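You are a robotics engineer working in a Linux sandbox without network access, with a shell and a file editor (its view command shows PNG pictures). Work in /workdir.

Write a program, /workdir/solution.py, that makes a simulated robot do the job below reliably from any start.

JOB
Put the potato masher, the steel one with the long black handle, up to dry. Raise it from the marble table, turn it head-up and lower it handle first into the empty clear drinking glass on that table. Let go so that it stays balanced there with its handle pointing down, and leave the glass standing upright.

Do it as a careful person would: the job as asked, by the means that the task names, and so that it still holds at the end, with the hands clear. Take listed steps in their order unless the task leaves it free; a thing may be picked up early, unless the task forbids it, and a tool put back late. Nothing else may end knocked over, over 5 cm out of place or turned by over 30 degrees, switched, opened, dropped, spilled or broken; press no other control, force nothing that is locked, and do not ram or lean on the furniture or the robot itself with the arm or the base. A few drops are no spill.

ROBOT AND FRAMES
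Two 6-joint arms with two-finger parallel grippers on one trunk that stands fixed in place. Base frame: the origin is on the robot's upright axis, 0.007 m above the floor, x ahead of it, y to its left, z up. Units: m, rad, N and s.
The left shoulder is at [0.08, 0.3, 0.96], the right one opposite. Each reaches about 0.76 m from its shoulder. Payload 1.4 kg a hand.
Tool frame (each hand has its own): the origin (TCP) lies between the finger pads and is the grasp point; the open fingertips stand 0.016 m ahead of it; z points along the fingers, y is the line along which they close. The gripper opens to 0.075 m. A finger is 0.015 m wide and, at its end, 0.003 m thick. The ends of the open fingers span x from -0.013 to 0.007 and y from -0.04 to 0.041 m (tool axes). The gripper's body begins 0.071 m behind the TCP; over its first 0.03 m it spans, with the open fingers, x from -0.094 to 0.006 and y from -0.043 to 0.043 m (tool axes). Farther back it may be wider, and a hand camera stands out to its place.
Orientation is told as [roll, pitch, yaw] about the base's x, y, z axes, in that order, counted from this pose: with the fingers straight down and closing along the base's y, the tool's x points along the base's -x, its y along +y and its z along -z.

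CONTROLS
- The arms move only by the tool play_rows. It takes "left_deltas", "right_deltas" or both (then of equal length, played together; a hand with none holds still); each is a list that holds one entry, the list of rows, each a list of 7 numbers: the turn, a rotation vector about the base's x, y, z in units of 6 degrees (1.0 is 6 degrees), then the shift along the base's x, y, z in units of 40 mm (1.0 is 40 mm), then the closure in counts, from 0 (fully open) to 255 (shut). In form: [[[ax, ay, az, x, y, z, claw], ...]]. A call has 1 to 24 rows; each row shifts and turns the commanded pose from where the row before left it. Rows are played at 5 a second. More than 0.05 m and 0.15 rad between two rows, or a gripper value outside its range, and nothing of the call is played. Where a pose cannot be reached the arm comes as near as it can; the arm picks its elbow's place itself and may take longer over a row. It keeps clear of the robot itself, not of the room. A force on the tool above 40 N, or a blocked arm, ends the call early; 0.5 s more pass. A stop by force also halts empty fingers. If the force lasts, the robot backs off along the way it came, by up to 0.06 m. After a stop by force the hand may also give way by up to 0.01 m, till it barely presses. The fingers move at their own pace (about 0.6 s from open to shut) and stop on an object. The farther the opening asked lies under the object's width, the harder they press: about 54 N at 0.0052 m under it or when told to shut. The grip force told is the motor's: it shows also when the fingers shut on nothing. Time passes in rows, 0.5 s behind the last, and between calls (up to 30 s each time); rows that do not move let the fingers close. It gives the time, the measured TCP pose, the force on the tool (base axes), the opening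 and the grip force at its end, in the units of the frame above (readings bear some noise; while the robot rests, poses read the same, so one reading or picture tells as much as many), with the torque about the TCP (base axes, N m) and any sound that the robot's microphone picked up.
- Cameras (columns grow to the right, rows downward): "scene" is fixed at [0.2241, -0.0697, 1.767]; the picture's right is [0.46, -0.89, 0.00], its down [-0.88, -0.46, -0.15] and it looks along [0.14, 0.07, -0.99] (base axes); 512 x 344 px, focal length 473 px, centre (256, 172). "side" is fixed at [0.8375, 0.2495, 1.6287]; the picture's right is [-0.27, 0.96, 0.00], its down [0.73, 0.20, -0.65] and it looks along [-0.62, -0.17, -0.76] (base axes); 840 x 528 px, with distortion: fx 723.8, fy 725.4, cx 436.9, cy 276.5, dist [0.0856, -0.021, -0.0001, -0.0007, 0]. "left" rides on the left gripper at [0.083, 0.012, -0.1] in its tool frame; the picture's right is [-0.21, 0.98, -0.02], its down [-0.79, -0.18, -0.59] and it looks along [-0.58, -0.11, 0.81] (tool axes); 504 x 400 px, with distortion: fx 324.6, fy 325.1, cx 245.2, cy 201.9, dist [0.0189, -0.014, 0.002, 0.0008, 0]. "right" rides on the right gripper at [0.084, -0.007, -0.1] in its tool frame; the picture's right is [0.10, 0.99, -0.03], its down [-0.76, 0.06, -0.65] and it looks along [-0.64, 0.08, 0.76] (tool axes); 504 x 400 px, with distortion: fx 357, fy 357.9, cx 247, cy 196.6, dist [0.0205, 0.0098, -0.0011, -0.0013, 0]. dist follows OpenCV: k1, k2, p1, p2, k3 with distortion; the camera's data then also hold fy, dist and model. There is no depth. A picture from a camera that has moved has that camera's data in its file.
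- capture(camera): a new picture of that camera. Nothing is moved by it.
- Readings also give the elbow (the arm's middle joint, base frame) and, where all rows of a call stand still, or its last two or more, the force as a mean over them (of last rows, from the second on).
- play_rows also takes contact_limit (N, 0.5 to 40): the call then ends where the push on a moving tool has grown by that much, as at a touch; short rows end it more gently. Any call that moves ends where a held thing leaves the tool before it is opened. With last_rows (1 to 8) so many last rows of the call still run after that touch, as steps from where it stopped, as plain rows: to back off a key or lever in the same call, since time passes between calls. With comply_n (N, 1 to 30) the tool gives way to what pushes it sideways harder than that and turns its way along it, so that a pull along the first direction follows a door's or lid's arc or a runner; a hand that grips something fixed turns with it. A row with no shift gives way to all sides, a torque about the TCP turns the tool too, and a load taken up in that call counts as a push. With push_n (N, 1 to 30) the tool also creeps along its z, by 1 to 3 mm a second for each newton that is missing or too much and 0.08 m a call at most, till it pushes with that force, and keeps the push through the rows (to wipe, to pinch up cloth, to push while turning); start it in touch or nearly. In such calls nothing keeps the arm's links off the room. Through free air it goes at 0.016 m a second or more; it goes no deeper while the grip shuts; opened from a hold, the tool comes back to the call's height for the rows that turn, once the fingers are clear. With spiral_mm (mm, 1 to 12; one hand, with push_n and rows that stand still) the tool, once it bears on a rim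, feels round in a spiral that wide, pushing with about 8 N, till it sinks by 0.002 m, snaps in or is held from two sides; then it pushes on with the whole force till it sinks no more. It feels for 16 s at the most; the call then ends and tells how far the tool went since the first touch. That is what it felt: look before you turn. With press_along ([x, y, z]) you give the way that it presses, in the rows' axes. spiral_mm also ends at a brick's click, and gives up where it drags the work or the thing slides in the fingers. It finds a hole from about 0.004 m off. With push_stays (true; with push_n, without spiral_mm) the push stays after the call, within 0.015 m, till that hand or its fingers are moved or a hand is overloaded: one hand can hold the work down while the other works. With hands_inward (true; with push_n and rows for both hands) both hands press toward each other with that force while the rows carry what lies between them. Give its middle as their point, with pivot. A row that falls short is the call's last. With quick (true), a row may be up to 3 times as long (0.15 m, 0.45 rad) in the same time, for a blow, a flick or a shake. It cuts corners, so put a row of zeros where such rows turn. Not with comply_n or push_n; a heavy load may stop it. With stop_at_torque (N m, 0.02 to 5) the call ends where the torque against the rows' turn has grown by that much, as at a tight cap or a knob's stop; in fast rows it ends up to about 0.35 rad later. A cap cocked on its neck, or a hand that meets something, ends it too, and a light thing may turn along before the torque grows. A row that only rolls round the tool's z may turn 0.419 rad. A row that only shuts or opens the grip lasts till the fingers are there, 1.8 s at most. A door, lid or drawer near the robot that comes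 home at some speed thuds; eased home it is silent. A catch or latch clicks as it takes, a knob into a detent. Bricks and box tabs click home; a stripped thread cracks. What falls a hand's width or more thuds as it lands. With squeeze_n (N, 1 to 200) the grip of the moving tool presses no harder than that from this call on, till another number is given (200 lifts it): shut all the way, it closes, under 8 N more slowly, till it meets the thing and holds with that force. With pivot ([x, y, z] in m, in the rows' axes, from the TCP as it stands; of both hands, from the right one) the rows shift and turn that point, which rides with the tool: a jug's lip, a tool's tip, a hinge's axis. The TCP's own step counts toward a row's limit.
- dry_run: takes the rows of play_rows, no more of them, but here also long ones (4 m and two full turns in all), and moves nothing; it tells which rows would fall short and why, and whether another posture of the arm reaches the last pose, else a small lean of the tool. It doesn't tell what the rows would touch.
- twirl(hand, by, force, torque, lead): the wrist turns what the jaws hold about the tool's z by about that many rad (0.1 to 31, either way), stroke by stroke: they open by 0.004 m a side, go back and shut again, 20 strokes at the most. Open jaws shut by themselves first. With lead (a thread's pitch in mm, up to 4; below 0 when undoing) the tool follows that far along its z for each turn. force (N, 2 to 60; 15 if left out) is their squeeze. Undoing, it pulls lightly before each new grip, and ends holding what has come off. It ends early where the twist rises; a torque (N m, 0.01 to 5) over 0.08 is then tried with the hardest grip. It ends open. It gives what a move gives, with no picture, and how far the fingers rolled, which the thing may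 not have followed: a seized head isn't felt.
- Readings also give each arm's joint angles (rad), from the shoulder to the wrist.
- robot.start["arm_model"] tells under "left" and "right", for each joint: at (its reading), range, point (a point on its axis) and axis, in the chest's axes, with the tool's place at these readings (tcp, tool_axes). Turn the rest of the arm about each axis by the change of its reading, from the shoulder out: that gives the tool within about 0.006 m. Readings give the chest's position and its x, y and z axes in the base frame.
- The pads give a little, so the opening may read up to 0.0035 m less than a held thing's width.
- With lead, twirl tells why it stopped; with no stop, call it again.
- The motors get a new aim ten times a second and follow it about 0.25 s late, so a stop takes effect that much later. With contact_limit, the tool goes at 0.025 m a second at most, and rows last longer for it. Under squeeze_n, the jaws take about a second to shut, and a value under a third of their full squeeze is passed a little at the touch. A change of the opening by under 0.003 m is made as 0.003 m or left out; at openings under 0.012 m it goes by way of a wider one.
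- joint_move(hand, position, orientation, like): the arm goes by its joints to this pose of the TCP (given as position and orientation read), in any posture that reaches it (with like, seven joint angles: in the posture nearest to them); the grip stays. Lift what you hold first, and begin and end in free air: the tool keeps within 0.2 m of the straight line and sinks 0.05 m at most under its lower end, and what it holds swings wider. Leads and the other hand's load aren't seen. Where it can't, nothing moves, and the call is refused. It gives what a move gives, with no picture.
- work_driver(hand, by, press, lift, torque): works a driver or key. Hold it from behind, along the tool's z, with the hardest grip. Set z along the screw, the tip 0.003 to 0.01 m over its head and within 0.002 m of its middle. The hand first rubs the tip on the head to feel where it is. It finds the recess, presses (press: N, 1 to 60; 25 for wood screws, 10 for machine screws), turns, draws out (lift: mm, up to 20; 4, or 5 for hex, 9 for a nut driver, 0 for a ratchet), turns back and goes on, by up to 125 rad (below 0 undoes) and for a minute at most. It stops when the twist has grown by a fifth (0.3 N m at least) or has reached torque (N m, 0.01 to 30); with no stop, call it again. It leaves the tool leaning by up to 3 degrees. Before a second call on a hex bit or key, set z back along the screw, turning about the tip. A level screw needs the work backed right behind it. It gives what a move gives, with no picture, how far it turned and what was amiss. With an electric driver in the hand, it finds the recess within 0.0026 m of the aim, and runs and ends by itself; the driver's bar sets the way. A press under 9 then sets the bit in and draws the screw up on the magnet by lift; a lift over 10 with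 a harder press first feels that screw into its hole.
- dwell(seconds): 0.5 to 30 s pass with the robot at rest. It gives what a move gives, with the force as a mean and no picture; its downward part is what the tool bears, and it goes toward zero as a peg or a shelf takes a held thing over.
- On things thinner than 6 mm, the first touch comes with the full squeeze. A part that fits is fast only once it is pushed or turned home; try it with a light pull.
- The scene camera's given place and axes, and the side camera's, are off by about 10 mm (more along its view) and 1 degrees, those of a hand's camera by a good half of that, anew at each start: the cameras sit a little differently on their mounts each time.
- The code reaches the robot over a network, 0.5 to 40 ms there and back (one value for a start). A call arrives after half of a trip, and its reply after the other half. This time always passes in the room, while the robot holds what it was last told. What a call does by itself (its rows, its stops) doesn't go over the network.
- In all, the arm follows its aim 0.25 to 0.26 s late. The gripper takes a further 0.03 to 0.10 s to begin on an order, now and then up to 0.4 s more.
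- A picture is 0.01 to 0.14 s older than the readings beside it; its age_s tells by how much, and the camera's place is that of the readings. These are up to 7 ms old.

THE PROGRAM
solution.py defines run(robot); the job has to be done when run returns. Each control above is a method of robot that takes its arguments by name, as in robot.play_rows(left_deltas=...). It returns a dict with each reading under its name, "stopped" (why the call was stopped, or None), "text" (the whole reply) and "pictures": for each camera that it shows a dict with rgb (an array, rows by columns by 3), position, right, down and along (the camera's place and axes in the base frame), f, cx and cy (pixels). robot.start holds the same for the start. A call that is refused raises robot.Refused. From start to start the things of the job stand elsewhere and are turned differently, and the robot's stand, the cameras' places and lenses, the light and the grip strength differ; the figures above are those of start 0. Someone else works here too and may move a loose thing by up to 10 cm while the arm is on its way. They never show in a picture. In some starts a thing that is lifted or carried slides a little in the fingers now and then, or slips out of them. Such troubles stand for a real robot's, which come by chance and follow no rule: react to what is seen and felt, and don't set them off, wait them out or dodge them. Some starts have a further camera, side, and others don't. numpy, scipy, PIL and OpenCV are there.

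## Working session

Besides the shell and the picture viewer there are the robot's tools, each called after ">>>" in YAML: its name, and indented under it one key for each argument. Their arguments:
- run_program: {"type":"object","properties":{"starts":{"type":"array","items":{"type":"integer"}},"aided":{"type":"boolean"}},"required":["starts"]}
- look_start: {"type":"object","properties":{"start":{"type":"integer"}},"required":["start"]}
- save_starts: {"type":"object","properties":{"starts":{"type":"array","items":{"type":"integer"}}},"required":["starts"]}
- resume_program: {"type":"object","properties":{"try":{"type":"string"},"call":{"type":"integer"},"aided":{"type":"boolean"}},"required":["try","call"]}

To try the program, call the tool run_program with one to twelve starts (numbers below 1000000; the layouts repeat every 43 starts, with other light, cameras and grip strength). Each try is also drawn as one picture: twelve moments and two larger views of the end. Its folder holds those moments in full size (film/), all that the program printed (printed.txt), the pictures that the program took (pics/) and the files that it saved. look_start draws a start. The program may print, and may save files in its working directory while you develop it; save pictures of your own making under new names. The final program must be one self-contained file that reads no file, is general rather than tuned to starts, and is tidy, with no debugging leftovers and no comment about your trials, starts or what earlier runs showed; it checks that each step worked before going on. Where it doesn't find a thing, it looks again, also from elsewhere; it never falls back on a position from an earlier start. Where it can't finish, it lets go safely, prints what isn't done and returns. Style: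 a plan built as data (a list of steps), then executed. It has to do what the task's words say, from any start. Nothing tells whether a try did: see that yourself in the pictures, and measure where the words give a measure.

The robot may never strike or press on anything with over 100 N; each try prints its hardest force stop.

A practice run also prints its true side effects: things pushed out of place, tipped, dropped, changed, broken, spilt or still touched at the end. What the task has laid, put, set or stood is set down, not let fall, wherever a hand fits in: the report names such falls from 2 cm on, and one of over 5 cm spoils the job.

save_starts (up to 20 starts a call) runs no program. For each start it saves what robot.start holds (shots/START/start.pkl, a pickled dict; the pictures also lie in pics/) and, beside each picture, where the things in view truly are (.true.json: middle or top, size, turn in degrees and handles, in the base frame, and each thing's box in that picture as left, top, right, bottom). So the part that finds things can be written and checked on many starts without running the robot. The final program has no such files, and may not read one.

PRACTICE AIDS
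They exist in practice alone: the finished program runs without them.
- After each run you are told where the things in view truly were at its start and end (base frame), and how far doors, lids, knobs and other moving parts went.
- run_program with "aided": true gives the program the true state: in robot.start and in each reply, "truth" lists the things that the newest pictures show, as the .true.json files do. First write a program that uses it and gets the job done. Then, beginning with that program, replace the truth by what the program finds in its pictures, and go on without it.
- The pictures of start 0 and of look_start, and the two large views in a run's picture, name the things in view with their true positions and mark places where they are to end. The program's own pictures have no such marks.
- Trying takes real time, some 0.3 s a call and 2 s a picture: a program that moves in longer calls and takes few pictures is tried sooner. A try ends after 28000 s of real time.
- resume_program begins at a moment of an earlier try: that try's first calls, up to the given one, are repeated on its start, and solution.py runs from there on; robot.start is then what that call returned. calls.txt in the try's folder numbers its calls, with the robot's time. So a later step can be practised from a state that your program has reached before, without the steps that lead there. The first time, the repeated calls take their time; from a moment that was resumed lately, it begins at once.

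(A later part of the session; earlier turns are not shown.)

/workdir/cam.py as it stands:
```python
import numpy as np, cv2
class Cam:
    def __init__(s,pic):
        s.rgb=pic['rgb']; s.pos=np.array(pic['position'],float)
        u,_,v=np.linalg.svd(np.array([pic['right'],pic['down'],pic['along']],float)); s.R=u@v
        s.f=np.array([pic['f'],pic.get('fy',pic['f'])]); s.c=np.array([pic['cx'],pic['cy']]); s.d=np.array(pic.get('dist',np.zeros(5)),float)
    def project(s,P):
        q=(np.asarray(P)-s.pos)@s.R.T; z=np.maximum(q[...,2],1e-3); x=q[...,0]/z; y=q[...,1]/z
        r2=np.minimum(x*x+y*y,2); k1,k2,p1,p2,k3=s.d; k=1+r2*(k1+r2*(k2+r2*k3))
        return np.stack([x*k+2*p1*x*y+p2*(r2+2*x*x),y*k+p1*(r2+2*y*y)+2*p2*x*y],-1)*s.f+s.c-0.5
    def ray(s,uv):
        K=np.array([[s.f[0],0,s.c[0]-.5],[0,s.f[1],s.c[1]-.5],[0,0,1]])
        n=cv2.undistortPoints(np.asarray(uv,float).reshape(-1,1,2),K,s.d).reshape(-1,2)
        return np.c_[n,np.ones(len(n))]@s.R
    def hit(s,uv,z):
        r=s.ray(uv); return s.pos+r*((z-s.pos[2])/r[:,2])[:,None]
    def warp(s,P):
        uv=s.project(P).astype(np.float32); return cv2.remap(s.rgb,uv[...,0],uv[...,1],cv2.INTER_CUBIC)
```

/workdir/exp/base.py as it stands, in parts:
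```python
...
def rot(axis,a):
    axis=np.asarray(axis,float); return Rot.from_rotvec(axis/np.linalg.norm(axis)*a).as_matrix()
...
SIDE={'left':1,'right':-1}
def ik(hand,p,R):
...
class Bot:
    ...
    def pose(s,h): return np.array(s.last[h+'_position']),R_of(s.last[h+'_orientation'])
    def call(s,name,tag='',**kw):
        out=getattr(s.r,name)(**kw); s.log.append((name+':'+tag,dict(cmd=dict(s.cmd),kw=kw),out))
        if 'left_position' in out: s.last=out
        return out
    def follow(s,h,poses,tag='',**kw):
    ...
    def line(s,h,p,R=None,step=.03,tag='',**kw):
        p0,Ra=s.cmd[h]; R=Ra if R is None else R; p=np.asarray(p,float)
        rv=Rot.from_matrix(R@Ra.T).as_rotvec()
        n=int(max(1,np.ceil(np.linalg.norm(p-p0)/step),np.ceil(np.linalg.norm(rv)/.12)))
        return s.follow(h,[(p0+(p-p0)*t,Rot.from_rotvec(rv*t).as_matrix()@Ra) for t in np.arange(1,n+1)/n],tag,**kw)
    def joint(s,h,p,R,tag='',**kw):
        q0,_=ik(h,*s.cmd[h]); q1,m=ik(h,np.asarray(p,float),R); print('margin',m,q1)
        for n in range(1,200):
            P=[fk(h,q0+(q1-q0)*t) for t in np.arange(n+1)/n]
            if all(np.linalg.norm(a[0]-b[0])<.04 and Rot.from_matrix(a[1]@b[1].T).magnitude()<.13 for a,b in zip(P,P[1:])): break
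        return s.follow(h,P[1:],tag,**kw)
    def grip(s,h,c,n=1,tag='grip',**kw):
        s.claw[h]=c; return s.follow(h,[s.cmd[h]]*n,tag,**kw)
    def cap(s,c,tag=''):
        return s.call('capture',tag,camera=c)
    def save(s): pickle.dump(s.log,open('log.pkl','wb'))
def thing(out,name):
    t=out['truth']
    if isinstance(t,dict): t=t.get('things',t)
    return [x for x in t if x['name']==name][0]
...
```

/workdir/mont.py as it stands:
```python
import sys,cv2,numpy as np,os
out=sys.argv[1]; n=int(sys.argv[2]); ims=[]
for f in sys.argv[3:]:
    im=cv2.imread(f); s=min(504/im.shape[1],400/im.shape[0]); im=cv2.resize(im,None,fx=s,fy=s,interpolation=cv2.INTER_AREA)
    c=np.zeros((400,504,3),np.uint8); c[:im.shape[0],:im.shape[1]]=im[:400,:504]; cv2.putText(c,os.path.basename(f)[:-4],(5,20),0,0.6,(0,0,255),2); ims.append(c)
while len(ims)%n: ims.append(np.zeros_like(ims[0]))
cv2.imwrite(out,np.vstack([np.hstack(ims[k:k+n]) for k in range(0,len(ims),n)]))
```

>>> run_program:
  starts: [0,15,5,23]
  aided: true

```text
start 0: the program ran to its end; ended at 34 s after 36 calls; force stops 0; side effects: juice glass tipped; juice glass was pushed out of place; potato masher is still touched; picture: runs/004_start0/film.png
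truly, at the start (base frame, m): potato masher middle [0.409, 0.219, 0.765], turned -93.0 degrees; juice glass middle [0.416, -0.058, 0.805], turned -179.0 degrees; ladle middle [0.398, 0.489, 0.796], turned -162.0 degrees; paper napkin middle [0.111, 0.6, 0.753], its own corners [[0.097, 0.712, 0.754], [-0.001, 0.586, 0.753], [0.125, 0.488, 0.753], [0.223, 0.614, 0.753]], 100% lying open
truly, at the end (base frame, m): potato masher middle [0.358, -0.007, 0.871], turned 142.0 degrees; juice glass middle [0.523, -0.073, 0.784], turned 45.0 degrees
14  1.6797  1.1223  0.2293 -0.5384]
look right t 20.0 p [ 0.3517 -0.177   1.0162] err [ 1.6121 -0.285  -0.6135] [-0.3294  0.5012 -0.2732] F [3.0, 0.9, 1.5] w 0.075 0.1 []
{'name': 'potato masher', 'centre': [0.413, -0.055, 0.954], 'size': [0.259, 0.08, 0.04], 'yaw': -90.0, 'tilt': 87, 'foot_top_z': [0.822, 1.086], 'handles': [[0.413, -0.053, 0.921]]}
0.3 [ 0.2996 -0.1279  1.0168]
margin 0.47496189745258754 [ 0.6344 -0.1101  1.7913  1.061  -0.0759  0.2132]
look right t 21.7 p [ 0.3009 -0.1266  1.0178] err [1.339  1.2541 0.9865] [-0.0384  0.5986  0.4487] F [4.3, 3.5, 3.5] w 0.075 0.1 []
{'name': 'potato masher', 'centre': [0.413, -0.055, 0.954], 'size': [0.259, 0.08, 0.04], 'yaw': -90.0, 'tilt': 87, 'foot_top_z': [0.822, 1.086], 'handles': [[0.413, -0.053, 0.921]]}
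axis [ 0.     -0.0605  0.9982] read [ 0.0317 -0.0345  0.9989] butt-glass [-0.003   0.0089  0.1042] tcp est err [-0.0009 -0.007  -0.0028]
in left t 24.6 p [ 0.4197 -0.0657  1.0316] err [  0.7     1.168 -21.4  ] [1.6138 1.3675 0.1981] F [-0.1, 0.6, 1.6] w 0.0025 54.5 []
axis [ 0.     -0.0605  0.9982] read [ 0.0239 -0.0281  0.9993] butt-glass [ 0.005  -0.0021  0.0512] tcp est err [ 0.0013 -0.008  -0.0028]
STOP stopped in row 11 (left hand): the force on the tool changed by as much as was asked; the commanded pose now lies on the row's line, as far along as the tool got
in left t 27.3 p [ 0.4179 -0.0647  1.0104] err [0. 0. 0.] [0. 0. 0.] F [1.3, 0.4, -2.2] w 0.0025 53.9 []
axis [-0.0605 -0.0302  0.9977] read [-0.027   0.0142  0.9995] butt-glass [ 0.0159 -0.0101  0.0312] tcp est err [ 0.0004 -0.0102 -0.0017]
grip left t 28.8 p [ 0.4175 -0.0647  1.0061] err [-0.4  0.  -4.3] [ 1.1335  1.5402 -0.1023] F [0.9, -0.1, -2.4] w 0.0456 0.1 []
{'name': 'potato masher', 'centre': [0.417, -0.072, 0.88], 'size': [0.259, 0.08, 0.04], 'yaw': -167.0, 'tilt': 93, 'foot_top_z': [0.746, 1.014], 'handles': [[0.421, -0.071, 0.847]]} {'name': 'juice glass', 'centre': [0.523, -0.073, 0.784], 'size': [0.072, 0.068, 0.105], 'yaw': 45.0, 'tilt': 87, 'foot_top_z': [0.748, 0.821]}
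back left t 31.4 p [0.347  0.0036 1.0022] err [-0.3877 -2.6085 -8.2   ] [2.0214 2.7581 0.0152] F [3.7, -5.3, -4.1] w 0.0456 0.6 []
{'name': 'potato masher', 'centre': [0.358, -0.007, 0.871], 'size': [0.259, 0.08, 0.04], 'yaw': 142.0, 'tilt': 104, 'foot_top_z': [0.734, 1.007], 'handles': [[0.368, -0.015, 0.84]]} {'name': 'juice glass', 'centre': [0.523, -0.073, 0.784], 'size': [0.072, 0.068, 0.105], 'yaw': 45.0, 'tilt': 87, 'foot_top_z': [0.748, 0.821]}

start 15: the program ran to its end; ended at 36 s after 36 calls; force stops 0; side effects: juice glass tipped; juice glass was pushed out of place; picture: runs/004_start15/film.png
truly, at the start (base frame, m): potato masher middle [0.482, 0.162, 0.771], turned -157.0 degrees; juice glass middle [0.499, -0.031, 0.812], turned -31.0 degrees; ladle middle [0.46, 0.466, 0.803], turned 177.0 degrees; paper napkin middle [0.139, 0.537, 0.76], its own corners [[0.129, 0.65, 0.76], [0.026, 0.528, 0.76], [0.149, 0.425, 0.759], [0.252, 0.547, 0.759]], 100% lying open; wiping cloth middle [0.309, 0.663, 0.76], its own corners [[0.283, 0.786, 0.762], [0.186, 0.674, 0.76], [0.335, 0.546, 0.76], [0.431, 0.658, 0.76]], 100% lying open
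truly, at the end (base frame, m): potato masher middle [0.499, -0.148, 0.771], turned -84.0 degrees; juice glass middle [0.556, -0.09, 0.791], turned 37.0 degrees
0.3566  0.2833  1.3389  1.1585  0.283  -0.5238]
look right t 22.3 p [ 0.4138 -0.142   1.0175] err [-3.344  -2.0441 -5.5575] [-0.7514  1.4238 -0.8735] F [4.5, 0.6, 1.0] w 0.075 0.0 []
{'name': 'potato masher', 'centre': [0.509, -0.029, 0.954], 'size': [0.259, 0.08, 0.04], 'yaw': -79.0, 'tilt': 86, 'foot_top_z': [0.821, 1.087], 'handles': [[0.509, -0.026, 0.921]]}
0.3 [ 0.3736 -0.0844  1.0231]
margin 0.5082111582741007 [ 0.5956  0.1704  1.4898  1.0278 -0.0323  0.1794]
look right t 23.8 p [ 0.3734 -0.0862  1.0209] err [-0.2327 -1.7694 -2.1575] [-0.3096  0.8402  0.1293] F [4.3, 2.1, 2.2] w 0.075 0.1 []
{'name': 'potato masher', 'centre': [0.509, -0.029, 0.954], 'size': [0.259, 0.08, 0.04], 'yaw': -79.0, 'tilt': 86, 'foot_top_z': [0.821, 1.087], 'handles': [[0.509, -0.026, 0.921]]}
axis [ 0.     -0.0905  0.9959] read [ 0.0289 -0.0278  0.9992] butt-glass [0.01   0.0108 0.0984] tcp est err [ 0.0133 -0.0135 -0.0123]
in left t 26.8 p [ 0.4876 -0.0383  1.0381] err [ -1.4     3.482 -20.9  ] [1.7143 1.7071 0.1361] F [-0.6, 0.8, 0.3] w 0.0026 52.5 []
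axis [ 0.0293 -0.0879  0.9957] read [ 0.0298 -0.0299  0.9991] butt-glass [0.0002 0.0005 0.0434] tcp est err [ 0.0181 -0.0119 -0.0117]
STOP stopped in row 8 (left hand): the force on the tool changed by as much as was asked; the commanded pose now lies on the row's line, as far along as the tool got
in left t 28.9 p [ 0.4892 -0.039   1.026 ] err [0. 0. 0.] [0. 0. 0.] F [0.5, 0.6, -0.8] w 0.0026 53.4 []
axis [-0.0302 -0.0605  0.9977] read [-0.0128 -0.0017  0.9999] butt-glass [ 0.0119 -0.0071  0.0312] tcp est err [ 0.0149 -0.0127 -0.0113]
grip left t 30.6 p [ 0.4889 -0.0394  1.0258] err [-0.3 -0.4 -0.2] [0.0687 0.0917 0.001 ] F [0.0, -1.1, -1.0] w 0.0452 0.0 []
{'name': 'potato masher', 'centre': [0.499, -0.148, 0.771], 'size': [0.259, 0.08, 0.04], 'yaw': -84.0, 'tilt': 4, 'foot_top_z': [0.743, 0.799], 'handles': [[0.496, -0.115, 0.769]]} {'name': 'juice glass', 'centre': [0.556, -0.09, 0.791], 'size': [0.072, 0.068, 0.105], 'yaw': 37.0, 'tilt': 87, 'foot_top_z': [0.743, 0.838]}
back left t 33.1 p [0.4095 0.0176 1.0215] err [ 0.147  -3.6035 -4.5   ] [0.7657 1.2159 0.126 ] F [3.5, -3.6, -1.0] w 0.0452 0.1 []
{'name': 'potato masher', 'centre': [0.499, -0.148, 0.771], 'size': [0.259, 0.08, 0.04], 'yaw': -84.0, 'tilt': 4, 'foot_top_z': [0.743, 0.799], 'handles': [[0.496, -0.115, 0.769]]} {'name': 'juice glass', 'centre': [0.556, -0.09, 0.791], 'size': [0.072, 0.068, 0.105], 'yaw': 37.0, 'tilt': 87, 'foot_top_z': [0.743, 0.838]}

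start 5: the program ran to its end; ended at 39 s after 36 calls; force stops 0; side effects: juice glass tipped; juice glass was pushed out of place; potato masher is still touched; picture: runs/004_start5/film.png
truly, at the start (base frame, m): potato masher middle [0.468, -0.026, 0.762], turned -107.0 degrees; juice glass middle [0.582, -0.201, 0.803], turned 80.0 degrees; ladle middle [0.556, 0.302, 0.794], turned -159.0 degrees; paper napkin middle [0.177, 0.532, 0.75], its own corners [[0.174, 0.645, 0.751], [0.064, 0.529, 0.75], [0.181, 0.419, 0.75], [0.29, 0.536, 0.75]], 100% lying open; wiping cloth middle [0.354, 0.648, 0.751], its own corners [[0.335, 0.772, 0.753], [0.232, 0.666, 0.751], [0.373, 0.529, 0.751], [0.476, 0.636, 0.751]], 100% lying open
truly, at the end (base frame, m): potato masher middle [0.489, -0.196, 0.864], turned -178.0 degrees; juice glass middle [0.611, -0.082, 0.781], turned -58.0 degrees; ladle middle [0.556, 0.302, 0.794], turned -159.0 degrees
.7795 -0.0239  1.2517]
look left t 22.9 p [ 0.4899 -0.0717  1.0139] err [ 2.8555 13.9933  4.5563] [0.5429 0.4529 2.7184] F [-3.0, 6.5, -1.3] w 0.0751 0.1 []
{'name': 'potato masher', 'centre': [0.581, -0.21, 0.943], 'size': [0.259, 0.08, 0.04], 'yaw': 4.0, 'tilt': 89, 'foot_top_z': [0.813, 1.073], 'handles': [[0.581, -0.21, 0.91]]}
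0.24764012244017009 [ 0.5017 -0.0805  1.0137]
margin 0.3188859213909362 [-0.5426  0.7379  0.947   0.7161 -0.3902 -1.0133]
look left t 27.7 p [ 0.4997 -0.0792  1.0165] err [-2.005   1.2551  2.7555] [ 0.4584 -0.4353 -0.0738] F [2.7, -1.7, 2.0] w 0.0751 0.0 []
{'name': 'potato masher', 'centre': [0.578, -0.206, 0.935], 'size': [0.259, 0.08, 0.04], 'yaw': 21.0, 'tilt': 87, 'foot_top_z': [0.804, 1.066], 'handles': [[0.577, -0.207, 0.901]]}
axis [0.0294 0.0294 0.9991] read [0.0641 0.0091 0.9979] butt-glass [-0.0069 -0.0079  0.0881] tcp est err [0.0044 0.0047 0.0058]
in right t 30.6 p [ 0.5874 -0.1976  1.0152] err [ -1.4505  -4.4505 -34.8   ] [ 0.3943  0.7022 -0.4685] F [-1.2, -0.7, 3.0] w 0.0026 51.0 []
axis [-0.0303  0.      0.9995] read [ 0.0122 -0.0069  0.9999] butt-glass [0.0159 0.006  0.047 ] tcp est err [0.0037 0.0026 0.0067]
STOP stopped in row 5 (right hand): the force on the tool changed by as much as was asked; the commanded pose now lies on the row's line, as far along as the tool got
in right t 32.3 p [ 0.5848 -0.1987  0.9999] err [0. 0. 0.] [0. 0. 0.] F [-0.5, 0.3, -0.5] w 0.0026 50.5 []
axis [-0.0294  0.      0.9996] read [-0.0015 -0.0094  1.    ] butt-glass [0.0149 0.006  0.032 ] tcp est err [0.0054 0.0037 0.007 ]
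grip right t 33.9 p [ 0.5845 -0.1981  0.999 ] err [-0.3  0.6 -0.9] [-0.165   0.2607  0.0596] F [1.3, -0.7, -0.7] w 0.0461 0.1 []
{'name': 'potato masher', 'centre': [0.566, -0.191, 0.875], 'size': [0.259, 0.08, 0.04], 'yaw': 173.0, 'tilt': 104, 'foot_top_z': [0.743, 1.007], 'handles': [[0.574, -0.192, 0.842]]} {'name': 'juice glass', 'centre': [0.611, -0.082, 0.781], 'size': [0.072, 0.068, 0.105], 'yaw': -58.0, 'tilt': 87, 'foot_top_z': [0.73, 0.833]}
back right t 36.5 p [ 0.4888 -0.2156  0.9881] err [  2.2487   1.7334 -11.8   ] [-0.7808  1.9508  0.6415] F [4.1, 0.9, -3.3] w 0.0461 0.1 []
{'name': 'potato masher', 'centre': [0.489, -0.196, 0.864], 'size': [0.259, 0.08, 0.04], 'yaw': -178.0, 'tilt': 117, 'foot_top_z': [0.74, 0.989], 'handles': [[0.504, -0.196, 0.835]]} {'name': 'juice glass', 'centre': [0.611, -0.082, 0.781], 'size': [0.072, 0.068, 0.105], 'yaw': -58.0, 'tilt': 87, 'foot_top_z': [0.73, 0.833]}

start 23: the program ran to its end; ended at 34 s after 36 calls; force stops 0; side effects: potato masher is still touched; picture: runs/004_start23/film.png
truly, at the start (base frame, m): potato masher middle [0.525, 0.142, 0.78], turned -85.0 degrees; juice glass middle [0.47, -0.136, 0.821], turned -155.0 degrees; ladle middle [0.763, 0.381, 0.812], turned 159.0 degrees
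truly, at the end (base frame, m): potato masher middle [0.43, -0.08, 0.885], turned 135.0 degrees; juice glass middle [0.484, -0.169, 0.821], turned -164.0 degrees
5 0.1 []
{'name': 'potato masher', 'centre': [0.482, -0.12, 0.923], 'size': [0.259, 0.08, 0.04], 'yaw': -86.0, 'tilt': 83, 'foot_top_z': [0.791, 1.055], 'handles': [[0.482, -0.116, 0.89]]}
0.3 [ 0.3347 -0.166   1.0414]
margin 0.5000820198003215 [ 0.4407 -0.1481  1.7523  1.0359 -0.0268  0.1926]
look right t 21.8 p [ 0.3346 -0.1665  1.0408] err [-0.0901 -0.4576 -0.5592] [0.1145 0.2874 0.0179] F [4.4, 0.5, 2.8] w 0.075 0.1 []
{'name': 'potato masher', 'centre': [0.483, -0.12, 0.923], 'size': [0.259, 0.08, 0.04], 'yaw': -86.0, 'tilt': 83, 'foot_top_z': [0.791, 1.055], 'handles': [[0.482, -0.116, 0.89]]}
axis [ 0.0301 -0.1203  0.9923] read [ 0.0195 -0.028   0.9994] butt-glass [0.0101 0.0277 0.0587] tcp est err [ 0.0176 -0.0037 -0.0216]
STOP stopped in row 7 (left hand): the force on the tool changed by as much as was asked (hand on the other arm); the commanded pose now lies on the row's line, as far along as the tool got
in left t 24.9 p [ 0.4669 -0.1508  1.0448] err [0. 0. 0.] [0. 0. 0.] F [-0.4, -0.1, -0.1] w 0.0024 56.1 []
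axis [ 0.     -0.0905  0.9959] read [-0.0054  0.0116  0.9999] butt-glass [ 0.014  -0.0002  0.0314] tcp est err [ 0.0171 -0.0058 -0.0213]
STOP stopped in row 4 (left hand): the force on the tool changed by as much as was asked; the commanded pose now lies on the row's line, as far along as the tool got
in left t 26.3 p [ 0.4664 -0.1496  1.0444] err [0. 0. 0.] [0. 0. 0.] F [-1.6, 1.1, -0.6] w 0.0024 56.5 []
axis [-0.0302 -0.0905  0.9954] read [-0.0116  0.0182  0.9998] butt-glass [ 0.0159 -0.0002  0.0314] tcp est err [ 0.0127 -0.007  -0.021 ]
grip left t 28.1 p [ 0.4666 -0.15    1.0388] err [ 0.2 -0.4 -5.6] [ 1.0859  1.0198 -0.006 ] F [-1.1, 0.2, -1.7] w 0.0459 0.1 []
{'name': 'potato masher', 'centre': [0.473, -0.124, 0.896], 'size': [0.259, 0.08, 0.04], 'yaw': 148.0, 'tilt': 96, 'foot_top_z': [0.763, 1.029], 'handles': [[0.476, -0.126, 0.863]]} {'name': 'juice glass', 'centre': [0.484, -0.169, 0.821], 'size': [0.072, 0.068, 0.105], 'yaw': -164.0, 'tilt': 0, 'foot_top_z': [0.768, 0.873]}
back left t 30.9 p [ 0.3993 -0.0807  1.0313] err [  1.4052  -3.9494 -13.1   ] [2.3774 2.3226 0.2714] F [1.7, -2.9, -1.5] w 0.0459 0.8 []
{'name': 'potato masher', 'centre': [0.43, -0.08, 0.885], 'size': [0.259, 0.08, 0.04], 'yaw': 135.0, 'tilt': 115, 'foot_top_z': [0.756, 1.013], 'handles': [[0.44, -0.09, 0.854]]} {'name': 'juice glass', 'centre': [0.484, -0.169, 0.821], 'size': [0.072, 0.068, 0.105], 'yaw': -164.0, 'tilt': 0, 'foot_top_z': [0.768, 0.873]}
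```

```bash
cd /workdir; ls runs/004_start15/pics/*.png | xargs -n1 basename | tr '\n' ' '; cat runs/004_start15/printed.txt | cut -c1-200 | head -22; cd runs/004_start15/pics; python3 /workdir/mont.py /workdir/tmp/a.png 4 $(ls *.png | grep -v ^000 | head -16)
```

```text
000_left.png 000_right.png 000_scene.png 000_side.png 003_left.png 005_left.png 008_left.png 010_left.png 012_left.png 016_left.png 019_scene.png 022_right.png 025_right.png 027_right.png 030_right.png 031_side.png 032_left.png 033_scene.png 035_right.png 039_right.png 040_side.png 041_scene.png 042_left.png 0.25 left -1 0.0
up left t 1.2 p [0.395  0.2987 0.9479] err [-2.2  0.1 -7.1] [0.0072 1.0313 0.    ] F [-0.5, -0.6, -2.2] w 0.075 0.1 []
margin 0.3324207668606829 [-0.5751  0.557   1.4201  1.2036 -0.0578  0.5954]
hover left t 3.5 p [0.3725 0.1153 0.9073] err [ 0.1396 -0.1607  4.6708] [-0.1687 -0.6224  0.596 ] F [1.3, -1.1, 1.2] w 0.075 0.1 []
low left t 4.7 p [0.3703 0.1144 0.8385] err [2.4344 0.8472 5.7003] [-0.3359 -0.8175  0.3111] F [0.0, 0.8, 1.4] w 0.075 0.1 []
down left t 7.2 p [0.3674 0.1127 0.7881] err [2.745  0.51   5.1785] [-0.2772 -0.6663  0.0235] F [-0.8, 0.2, 3.1] w 0.075 0.0 []
grip left t 8.8 p [0.3658 0.113  0.7869] err [1.145  0.81   3.9785] [ 0.0932 -0.5093  0.3082] F [0.4, -0.4, 3.2] w 0.0026 53.1 []
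lift left t 10.3 p [0.3608 0.1151 0.8336] err [-3.855   2.91   -9.3215] [0.7746 1.3995 0.0894] F [-2.2, 1.3, -3.4] w 0.0026 52.7 []
{'name': 'potato masher', 'centre': [0.484, 0.161, 0.811], 'size': [0.259, 0.08, 0.04], 'yaw': -159.0, 'tilt': 6, 'foot_top_z': [0.777, 0.846], 'handles': [[0.515, 0.173, 0.808]]}
lift left t 12.5 p [0.3632 0.1124 0.9843] err [ -1.455    0.21   -18.6215] [0.0066 1.0104 0.0245] F [4.3, -2.2, -0.2] w 0.0026 52.5 []
margin 0.4882036732051036 [-0.5021 -0.0637  2.3017 -0.6672 -0.1439 -1.5708]
upright left t 17.2 p [0.4361 0.0168 1.0921] err [  0.9776  -0.3628 -26.9   ] [1.9612 2.5253 0.417 ] F [4.9, -3.9, 0.1] w 0.0026 52.9 []
{'name': 'potato masher', 'centre': [0.447, 0.014, 0.952], 'size': [0.259, 0.08, 0.04], 'yaw': -73.0, 'tilt': 85, 'foot_top_z': [0.819, 1.085], 'handles': [[0.446, 0.017, 0.919]]}
over left t 18.8 p [ 0.4957 -0.0271  1.0938] err [ -3.3   3.9 -25.2] [1.5979 1.6516 0.2492] F [-4.5, 3.9, -2.0] w 0.0026 53.1 []
{'name': 'potato masher', 'centre': [0.509, -0.028, 0.954], 'size': [0.259, 0.08, 0.04], 'yaw': -79.0, 'tilt': 86, 'foot_top_z': [0.821, 1.087], 'handles': [[0.508, -0.025, 0.921]]}
up right t 19.9 p [ 0.3972 -0.2996  0.9478] err [-0.8  0.2 -6.5] [-0.0096  0.9167 -0.0573] F [-2.8, 0.9, -2.1] w 0.075 0.1 []
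0.3 [ 0.4171 -0.14    1.0231]
margin 0.37748279115089955 [ 0.3566  0.2833  1.3389  1.1585  0.283  -0.5238]
look right t 22.3 p [ 0.4138 -0.142   1.0175] err [-3.344  -2.0441 -5.5575] [-0.7514  1.4238 -0.8735] F [4.5, 0.6, 1.0] w 0.075 0.0 []
{'name': 'potato masher', 'centre': [0.509, -0.029, 0.954], 'size': [0.259, 0.08, 0.04], 'yaw': -79.0, 'tilt': 86, 'foot_top_z': [0.821, 1.087], 'handles': [[0.509, -0.026, 0.921]]}
0.3 [ 0.3736 -0.0844  1.0231]
margin 0.5082111582741007 [ 0.5956  0.1704  1.4898  1.0278 -0.0323  0.1794]
```

View /workdir/tmp/a.png

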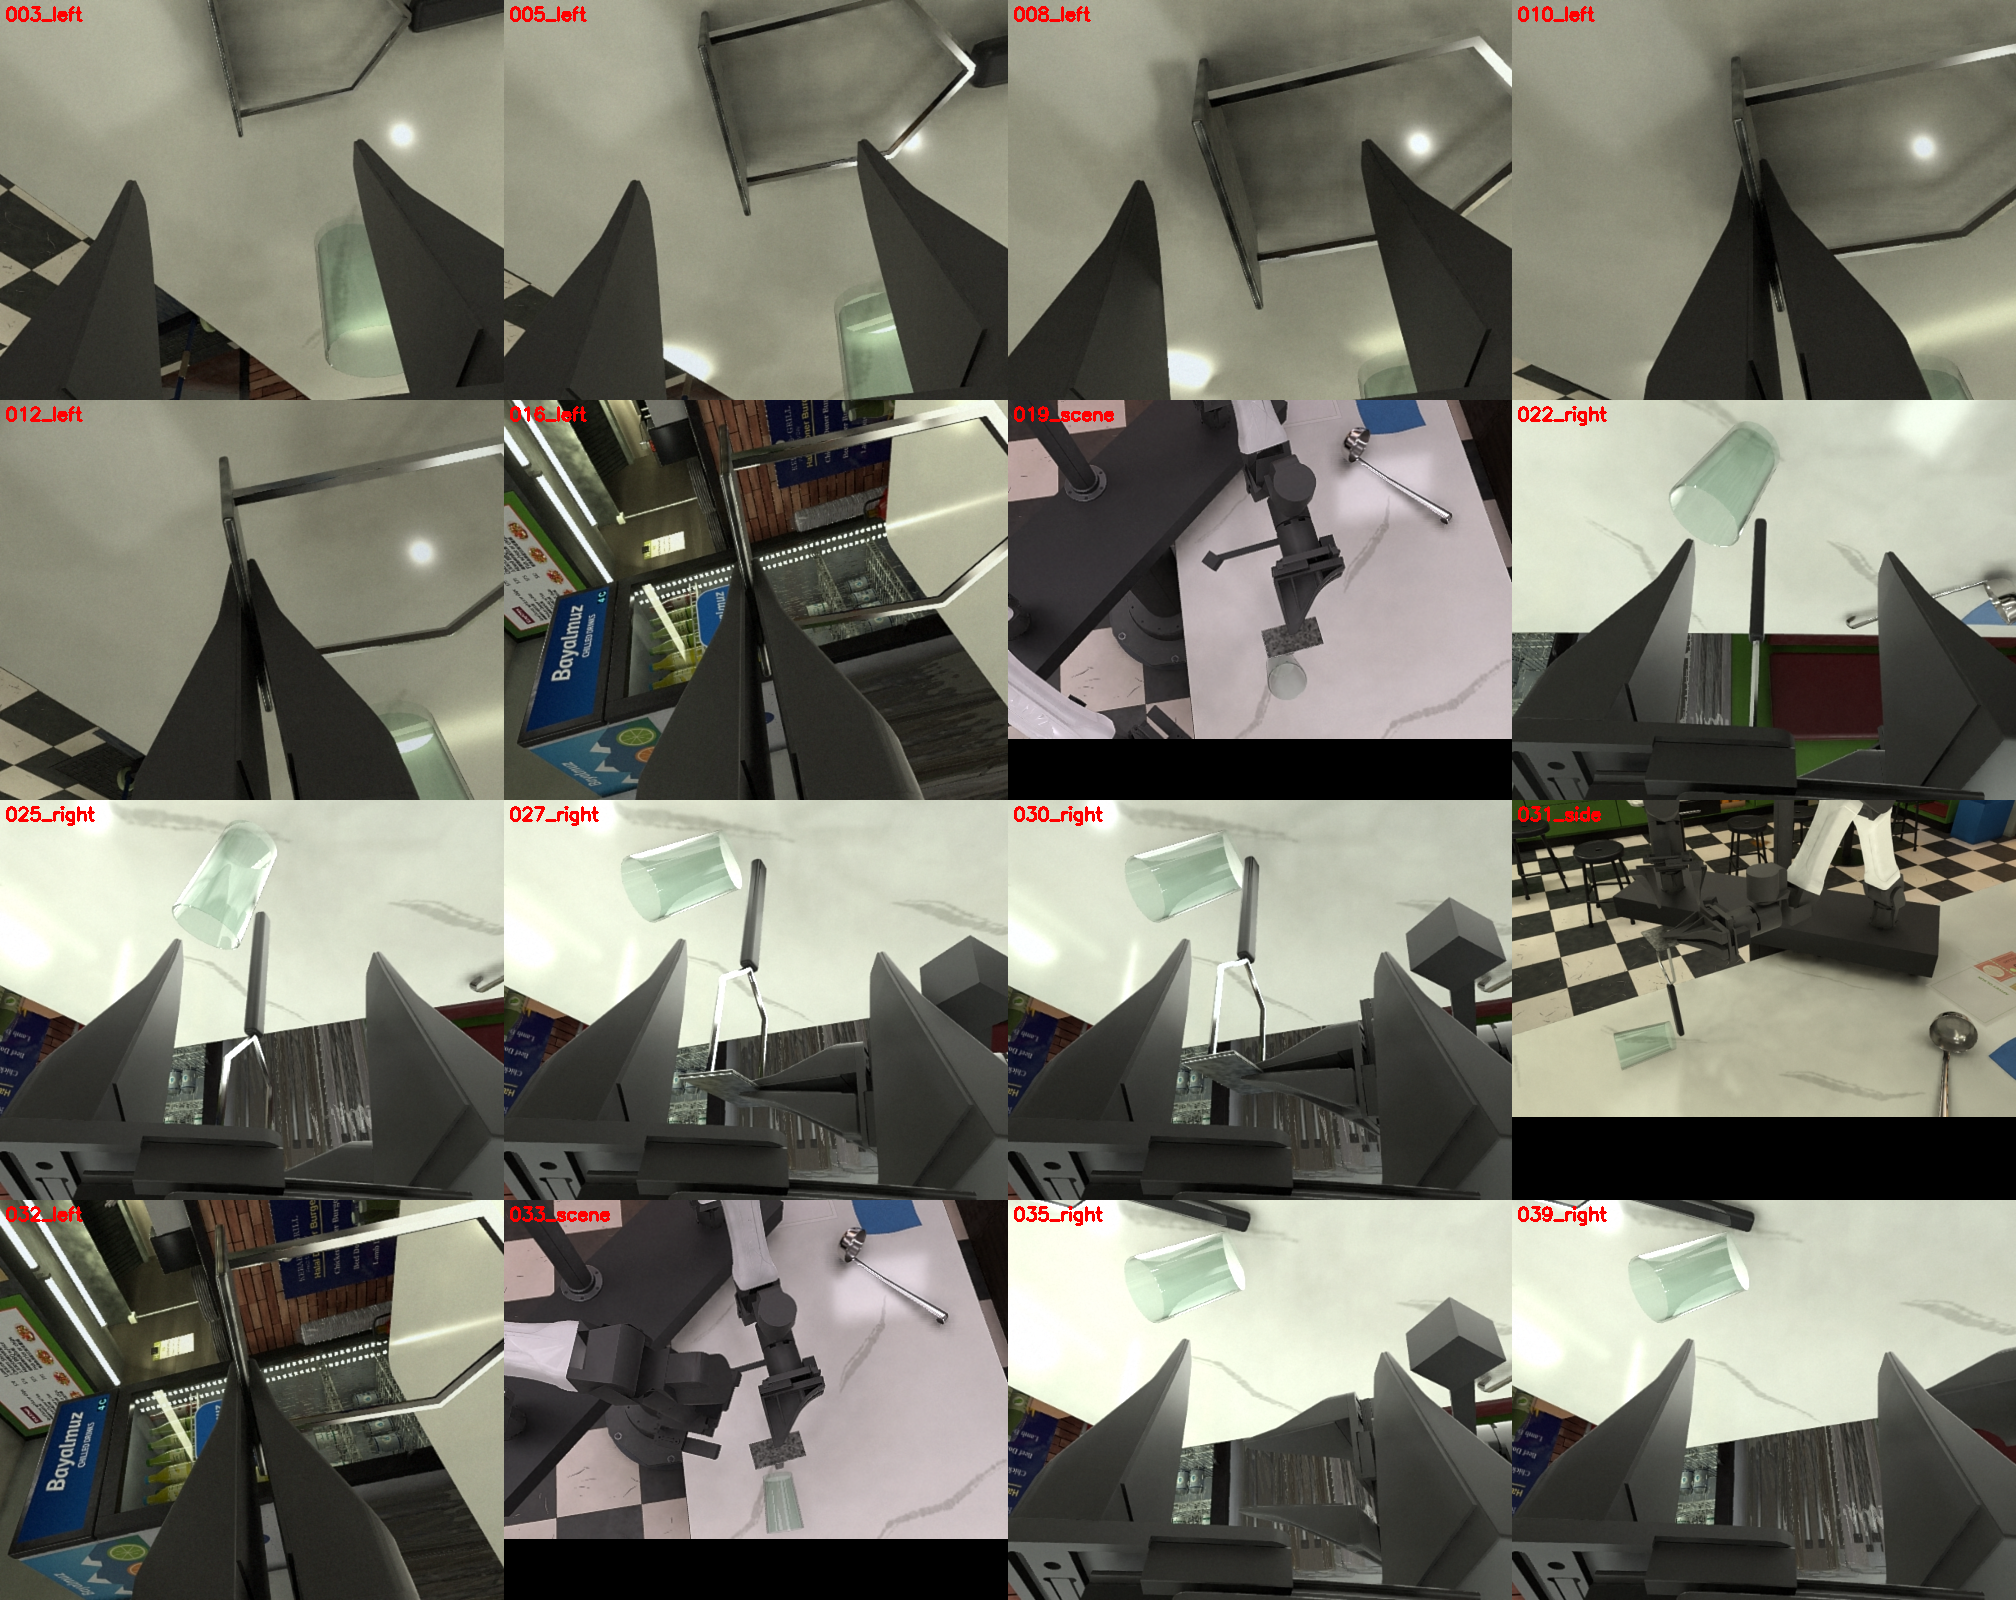

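```bash
cd /workdir; python3 - <<'E'
import pickle,numpy as np,cv2,json,sys
sys.path.insert(0,'exp')
from cam import Cam
from base import *
tiles=[]
def tile(pic,m,sz=70):
    c=np.array(m['centre']); a=c-np.array(m['handles'][0]); a/=np.linalg.norm(a)
    if m['tilt']==4: a=rot(Z,rad(m['yaw']))@rot(Y,-rad(4))@X
    cam=Cam(pic); ctr=cam.project(c-.1*a); k=500/(2*sz)
    im=cv2.getRectSubPix(np.ascontiguousarray(pic['rgb'][:,:,::-1]),(2*sz,2*sz),tuple(map(float,ctr)))
    im=cv2.resize(im,(500,500),interpolation=cv2.INTER_CUBIC)
    im=cv2.convertScaleAbs(im,alpha=1.15)
    for s,col in((-.097,(0,0,255)),(-.129,(255,0,0))):
        u=(cam.project(c+s*a)-ctr)*k+250; cv2.circle(im,tuple(map(int,u)),2,col,-1)
    tiles.append(im)
d=pickle.load(open('runs/004_start0/log.pkl','rb'))
tile(d[0][2]['pictures']['left'],thing(d[0][2],'potato masher'))
for s in (15,23):
    d=pickle.load(open(f'runs/004_start{s}/log.pkl','rb'))
    caps=[o for n,_,o in d if n.startswith('capture') and ('right' in o['pictures'] or 'side' in o['pictures'])]
    for o in caps[:5]:
        for p in o['pictures'].values(): tile(p,thing(o,'potato masher'))
tiles.append(np.zeros_like(tiles[0]))
cv2.imwrite('tmp/a.png',np.vstack([np.hstack(tiles[k:k+4]) for k in range(0,12,4)]))
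E
```

```text
(no output)
```

View /workdir/tmp/a.png

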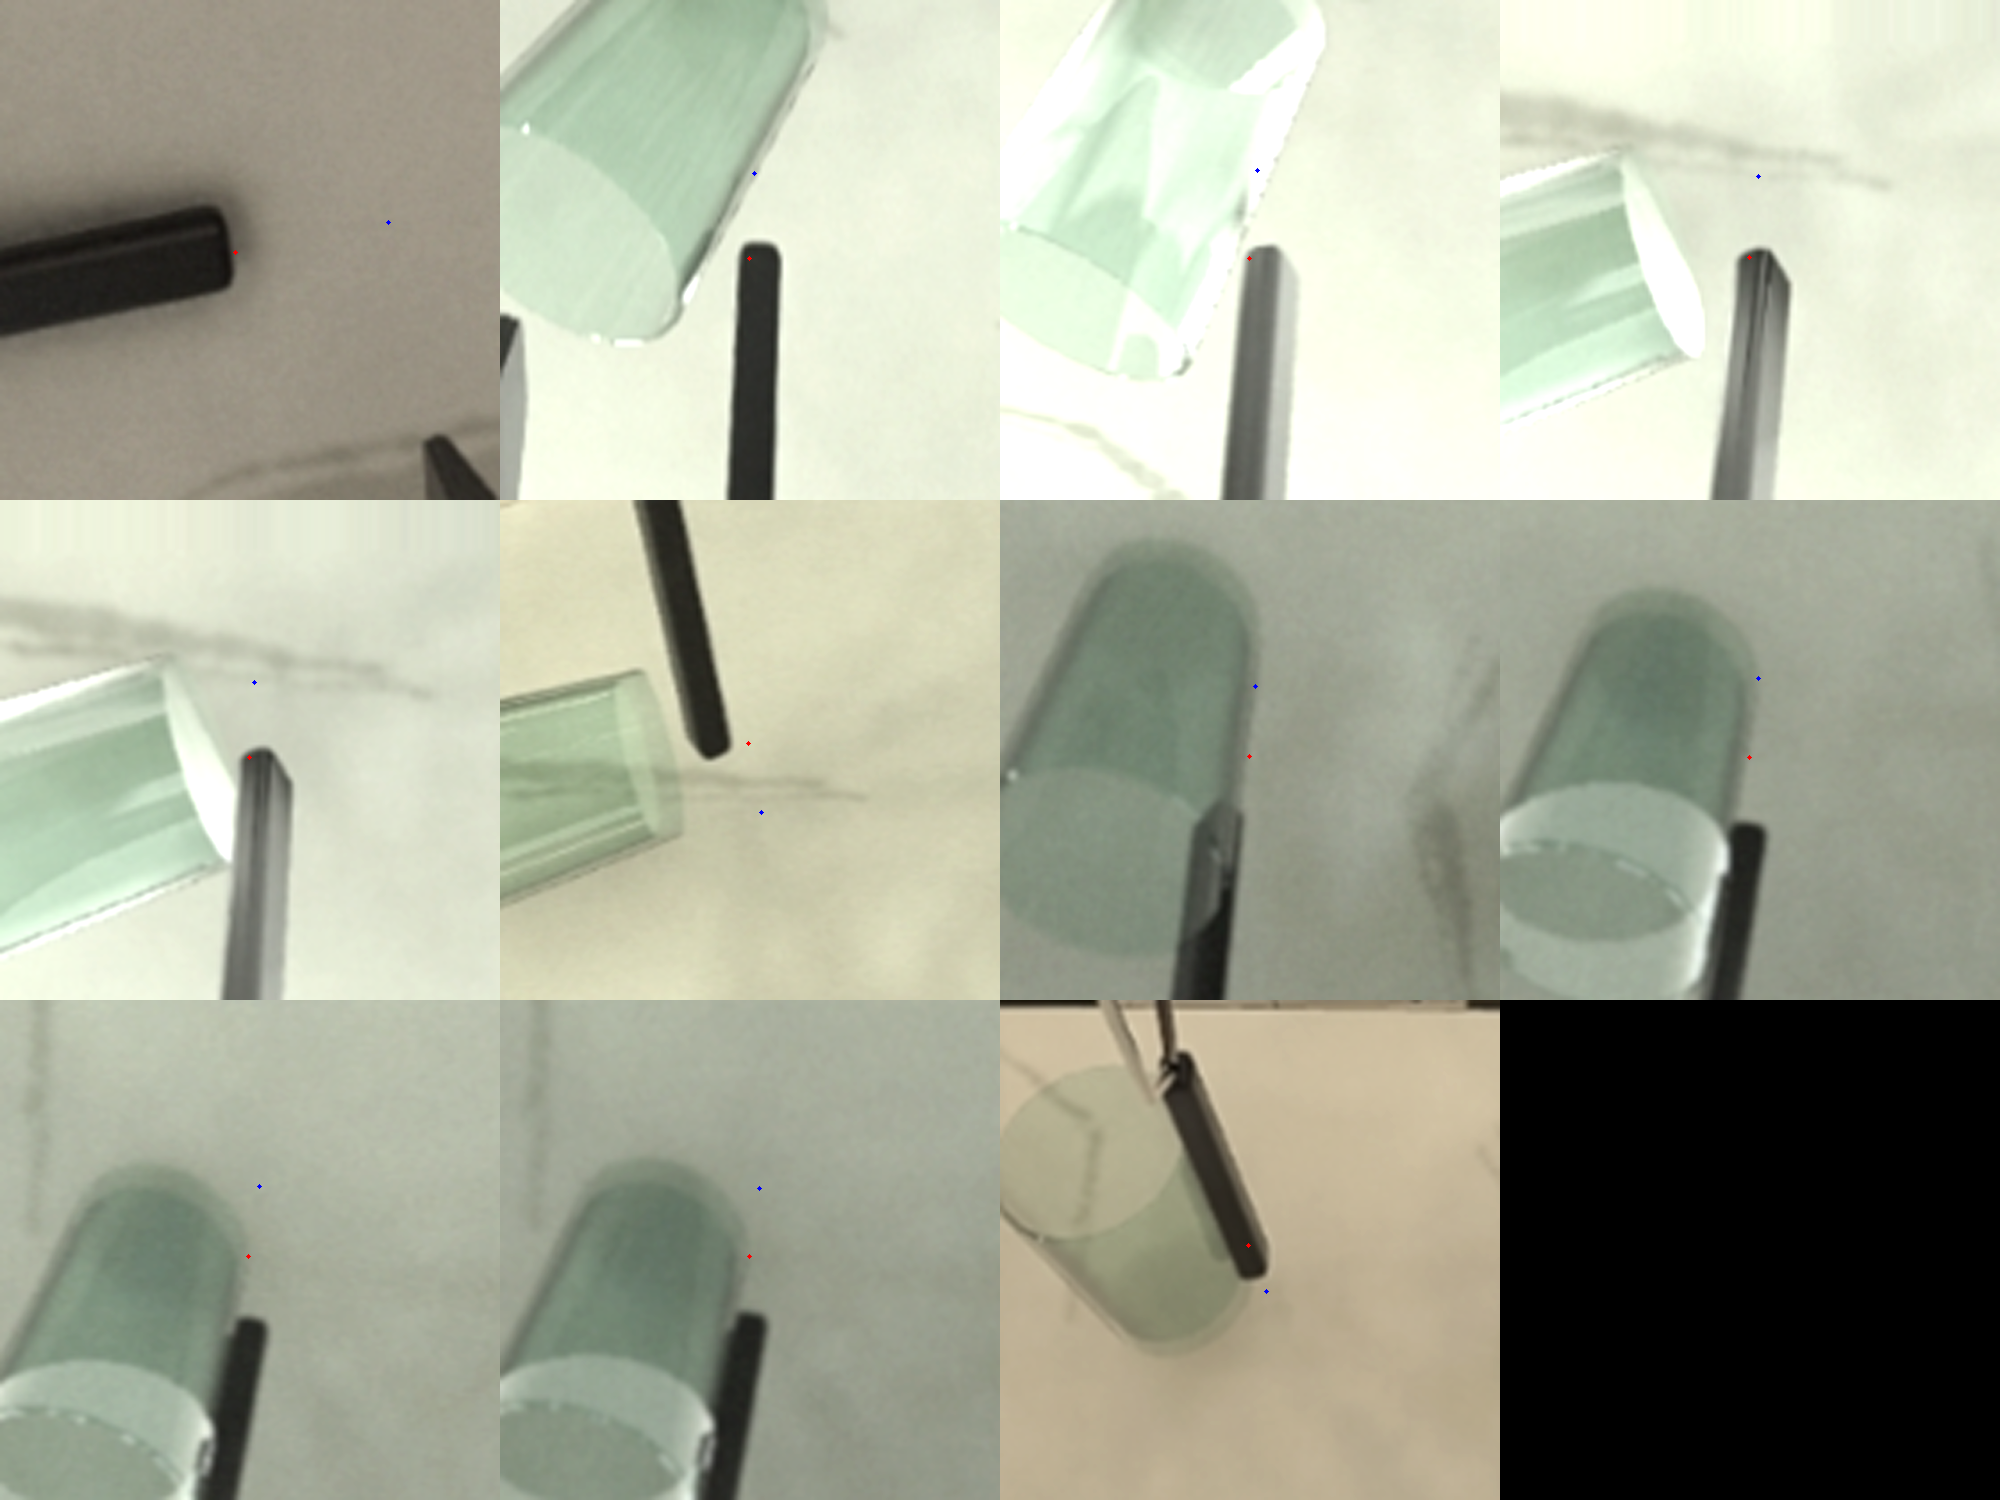

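```bash
cd /workdir; cat > exp/e3.py <<'E'
def mframe(m):
    c=np.array(m['centre']); a=c-np.array(m['handles'][0]); return c,a/np.linalg.norm(a)
def GP(tau,sign):
    z=rot(X,tau)@-Z; y=sign*X
    return np.array([np.cross(y,z),y,z]).T
def axis_of(m):
    return rot(Z,rad(m['yaw']))@rot(Y,-rad(m['tilt']))@X
def run(robot):
    b=Bot(robot)
    try:
        m=thing(robot.start,'potato masher'); g=thing(robot.start,'juice glass'); zt=g['foot_top_z'][0]
        mode=MODES[round(m['centre'][0]*1000)]; print('mode',mode)
        M=rot(Z,rad(m['yaw']))@rot(Y,-rad(4)); pg=np.array(m['centre'])+M@[.128,0,0.003]
        gc=np.array([*g['centre'][:2],zt]); opts=[]
        for h in SIDE:
            az=np.arctan2(gc[1]-.3*SIDE[h],gc[0]-.06)
            for sign in(1,-1):
                for tau in rad(np.arange(-30,31,10)):
                    Gm=GP(tau,sign); R=M@Gm
                    Rp=rot(Z,az+tau)@rot(Y,-np.pi/2)@Gm
                    Rp=rot(Z,az-np.arctan2(Rp[1,2],Rp[0,2]))@Rp
                    mm=min(ik(h,pg,R)[1],ik(h,pg-.1*R[:,2],R)[1],ik(h,gc+[0,0,.42],Rp)[1],ik(h,gc+[0,0,.23],Rp)[1])
                    opts.append((min(mm,.25)-.1*abs(tau),h,sign,tau,R,Rp,az))
        sc,h,sign,tau,R,Rp,az=max(opts,key=lambda o:o[0]); print(sc,h,sign,tau)
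        b.line(h,b.cmd[h][0]+[0,0,.07],tag='up')
        b.joint(h,pg-.12*R[:,2],R,tag='hover')
        b.line(h,pg-.05*R[:,2],tag='low')
        b.line(h,pg-[0,0,.004],step=.01,tag='down',contact_limit=8)
        b.grip(h,255,3)
        out=b.line(h,b.cmd[h][0]+[0,0,.24],step=.02,tag='lift')
        if out['stopped']: return
        rd=np.array([np.cos(az),np.sin(az),0]); sd=np.cross(Z,rd)
        out=b.joint(h,gc+[0,0,.45]-.10*rd,Rp,tag='upright')
        if out['stopped']: return
        def state(tag):
            o=b.cap('scene',tag); m=thing(o,'potato masher'); g=thing(o,'juice glass'); c,a=mframe(m)
            if abs(m['tilt']-90)<10: 
                t=rad(90-m['tilt']); 
            a2=axis_of(m); bt=c-.129*a2-np.array([*g['centre'][:2],zt]); p,Rr=b.pose(h)
            F=np.array([rd,sd,Z])
            print('  ',tag,'axis',F@a2,'a',F@a,'lean %.1f'%np.degrees(np.arccos(a2[2])),'butt',F@bt*1e3,'tcp err',F@(c+.128*a2-p)*1e3,'glass',g['centre'],g['tilt']); return bt,a2
        def servo(tb,ta,tag,**kw):
            bt,a=state(tag); p,Rr=b.cmd[h]; ax=np.cross(a,ta); dR=Rot.from_rotvec(ax).as_matrix()
            butt=p-.257*a
            d=tb-bt; n=int(max(np.linalg.norm(d)/.008,np.linalg.norm(ax)/.03))+1
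            return b.follow(h,[(butt+d*t+Rot.from_rotvec(ax*t).as_matrix()@(p-butt),Rot.from_rotvec(ax*t).as_matrix()@Rr) for t in np.arange(1,n+1)/n],tag,**kw)
        servo(np.array([0,0,.15]),Z,'over')
        servo(np.array([0,0,.125]),Z,'over')
        servo(np.array([0,0,.06]),Z,'in')
        lean,laz,off=mode; ld=rot(Z,rad(laz))@rd
        ta=np.cos(rad(lean))*Z+np.sin(rad(lean))*ld
        servo(np.array([0,0,.025])-off*ld,Z,'in')
        servo(np.array([0,0,.02])-off*ld,ta,'lean')
        servo(np.array([0,0,.0])-off*ld,ta,'touch',contact_limit=4)
        state('down')
        b.grip(h,0,1); b.call('dwell',seconds=1); state('open')
        zz=b.cmd[h][1][:,2]
        b.line(h,b.cmd[h][0]-.04*zz,step=.005,tag='back'); state('back')
        b.line(h,b.cmd[h][0]-.08*zz,step=.008,tag='back'); state('back')
        b.call('dwell',seconds=5); state('end'); b.cap('side')
    finally: b.save()
MODES={409:(0,0,0),482:(12,180,.0),468:(12,0,.0),525:(18,180,.012),453:(18,90,.012),435:(18,0,.012)}
E
cat exp/base.py exp/e3.py > solution.py
```

```text
(no output)
```

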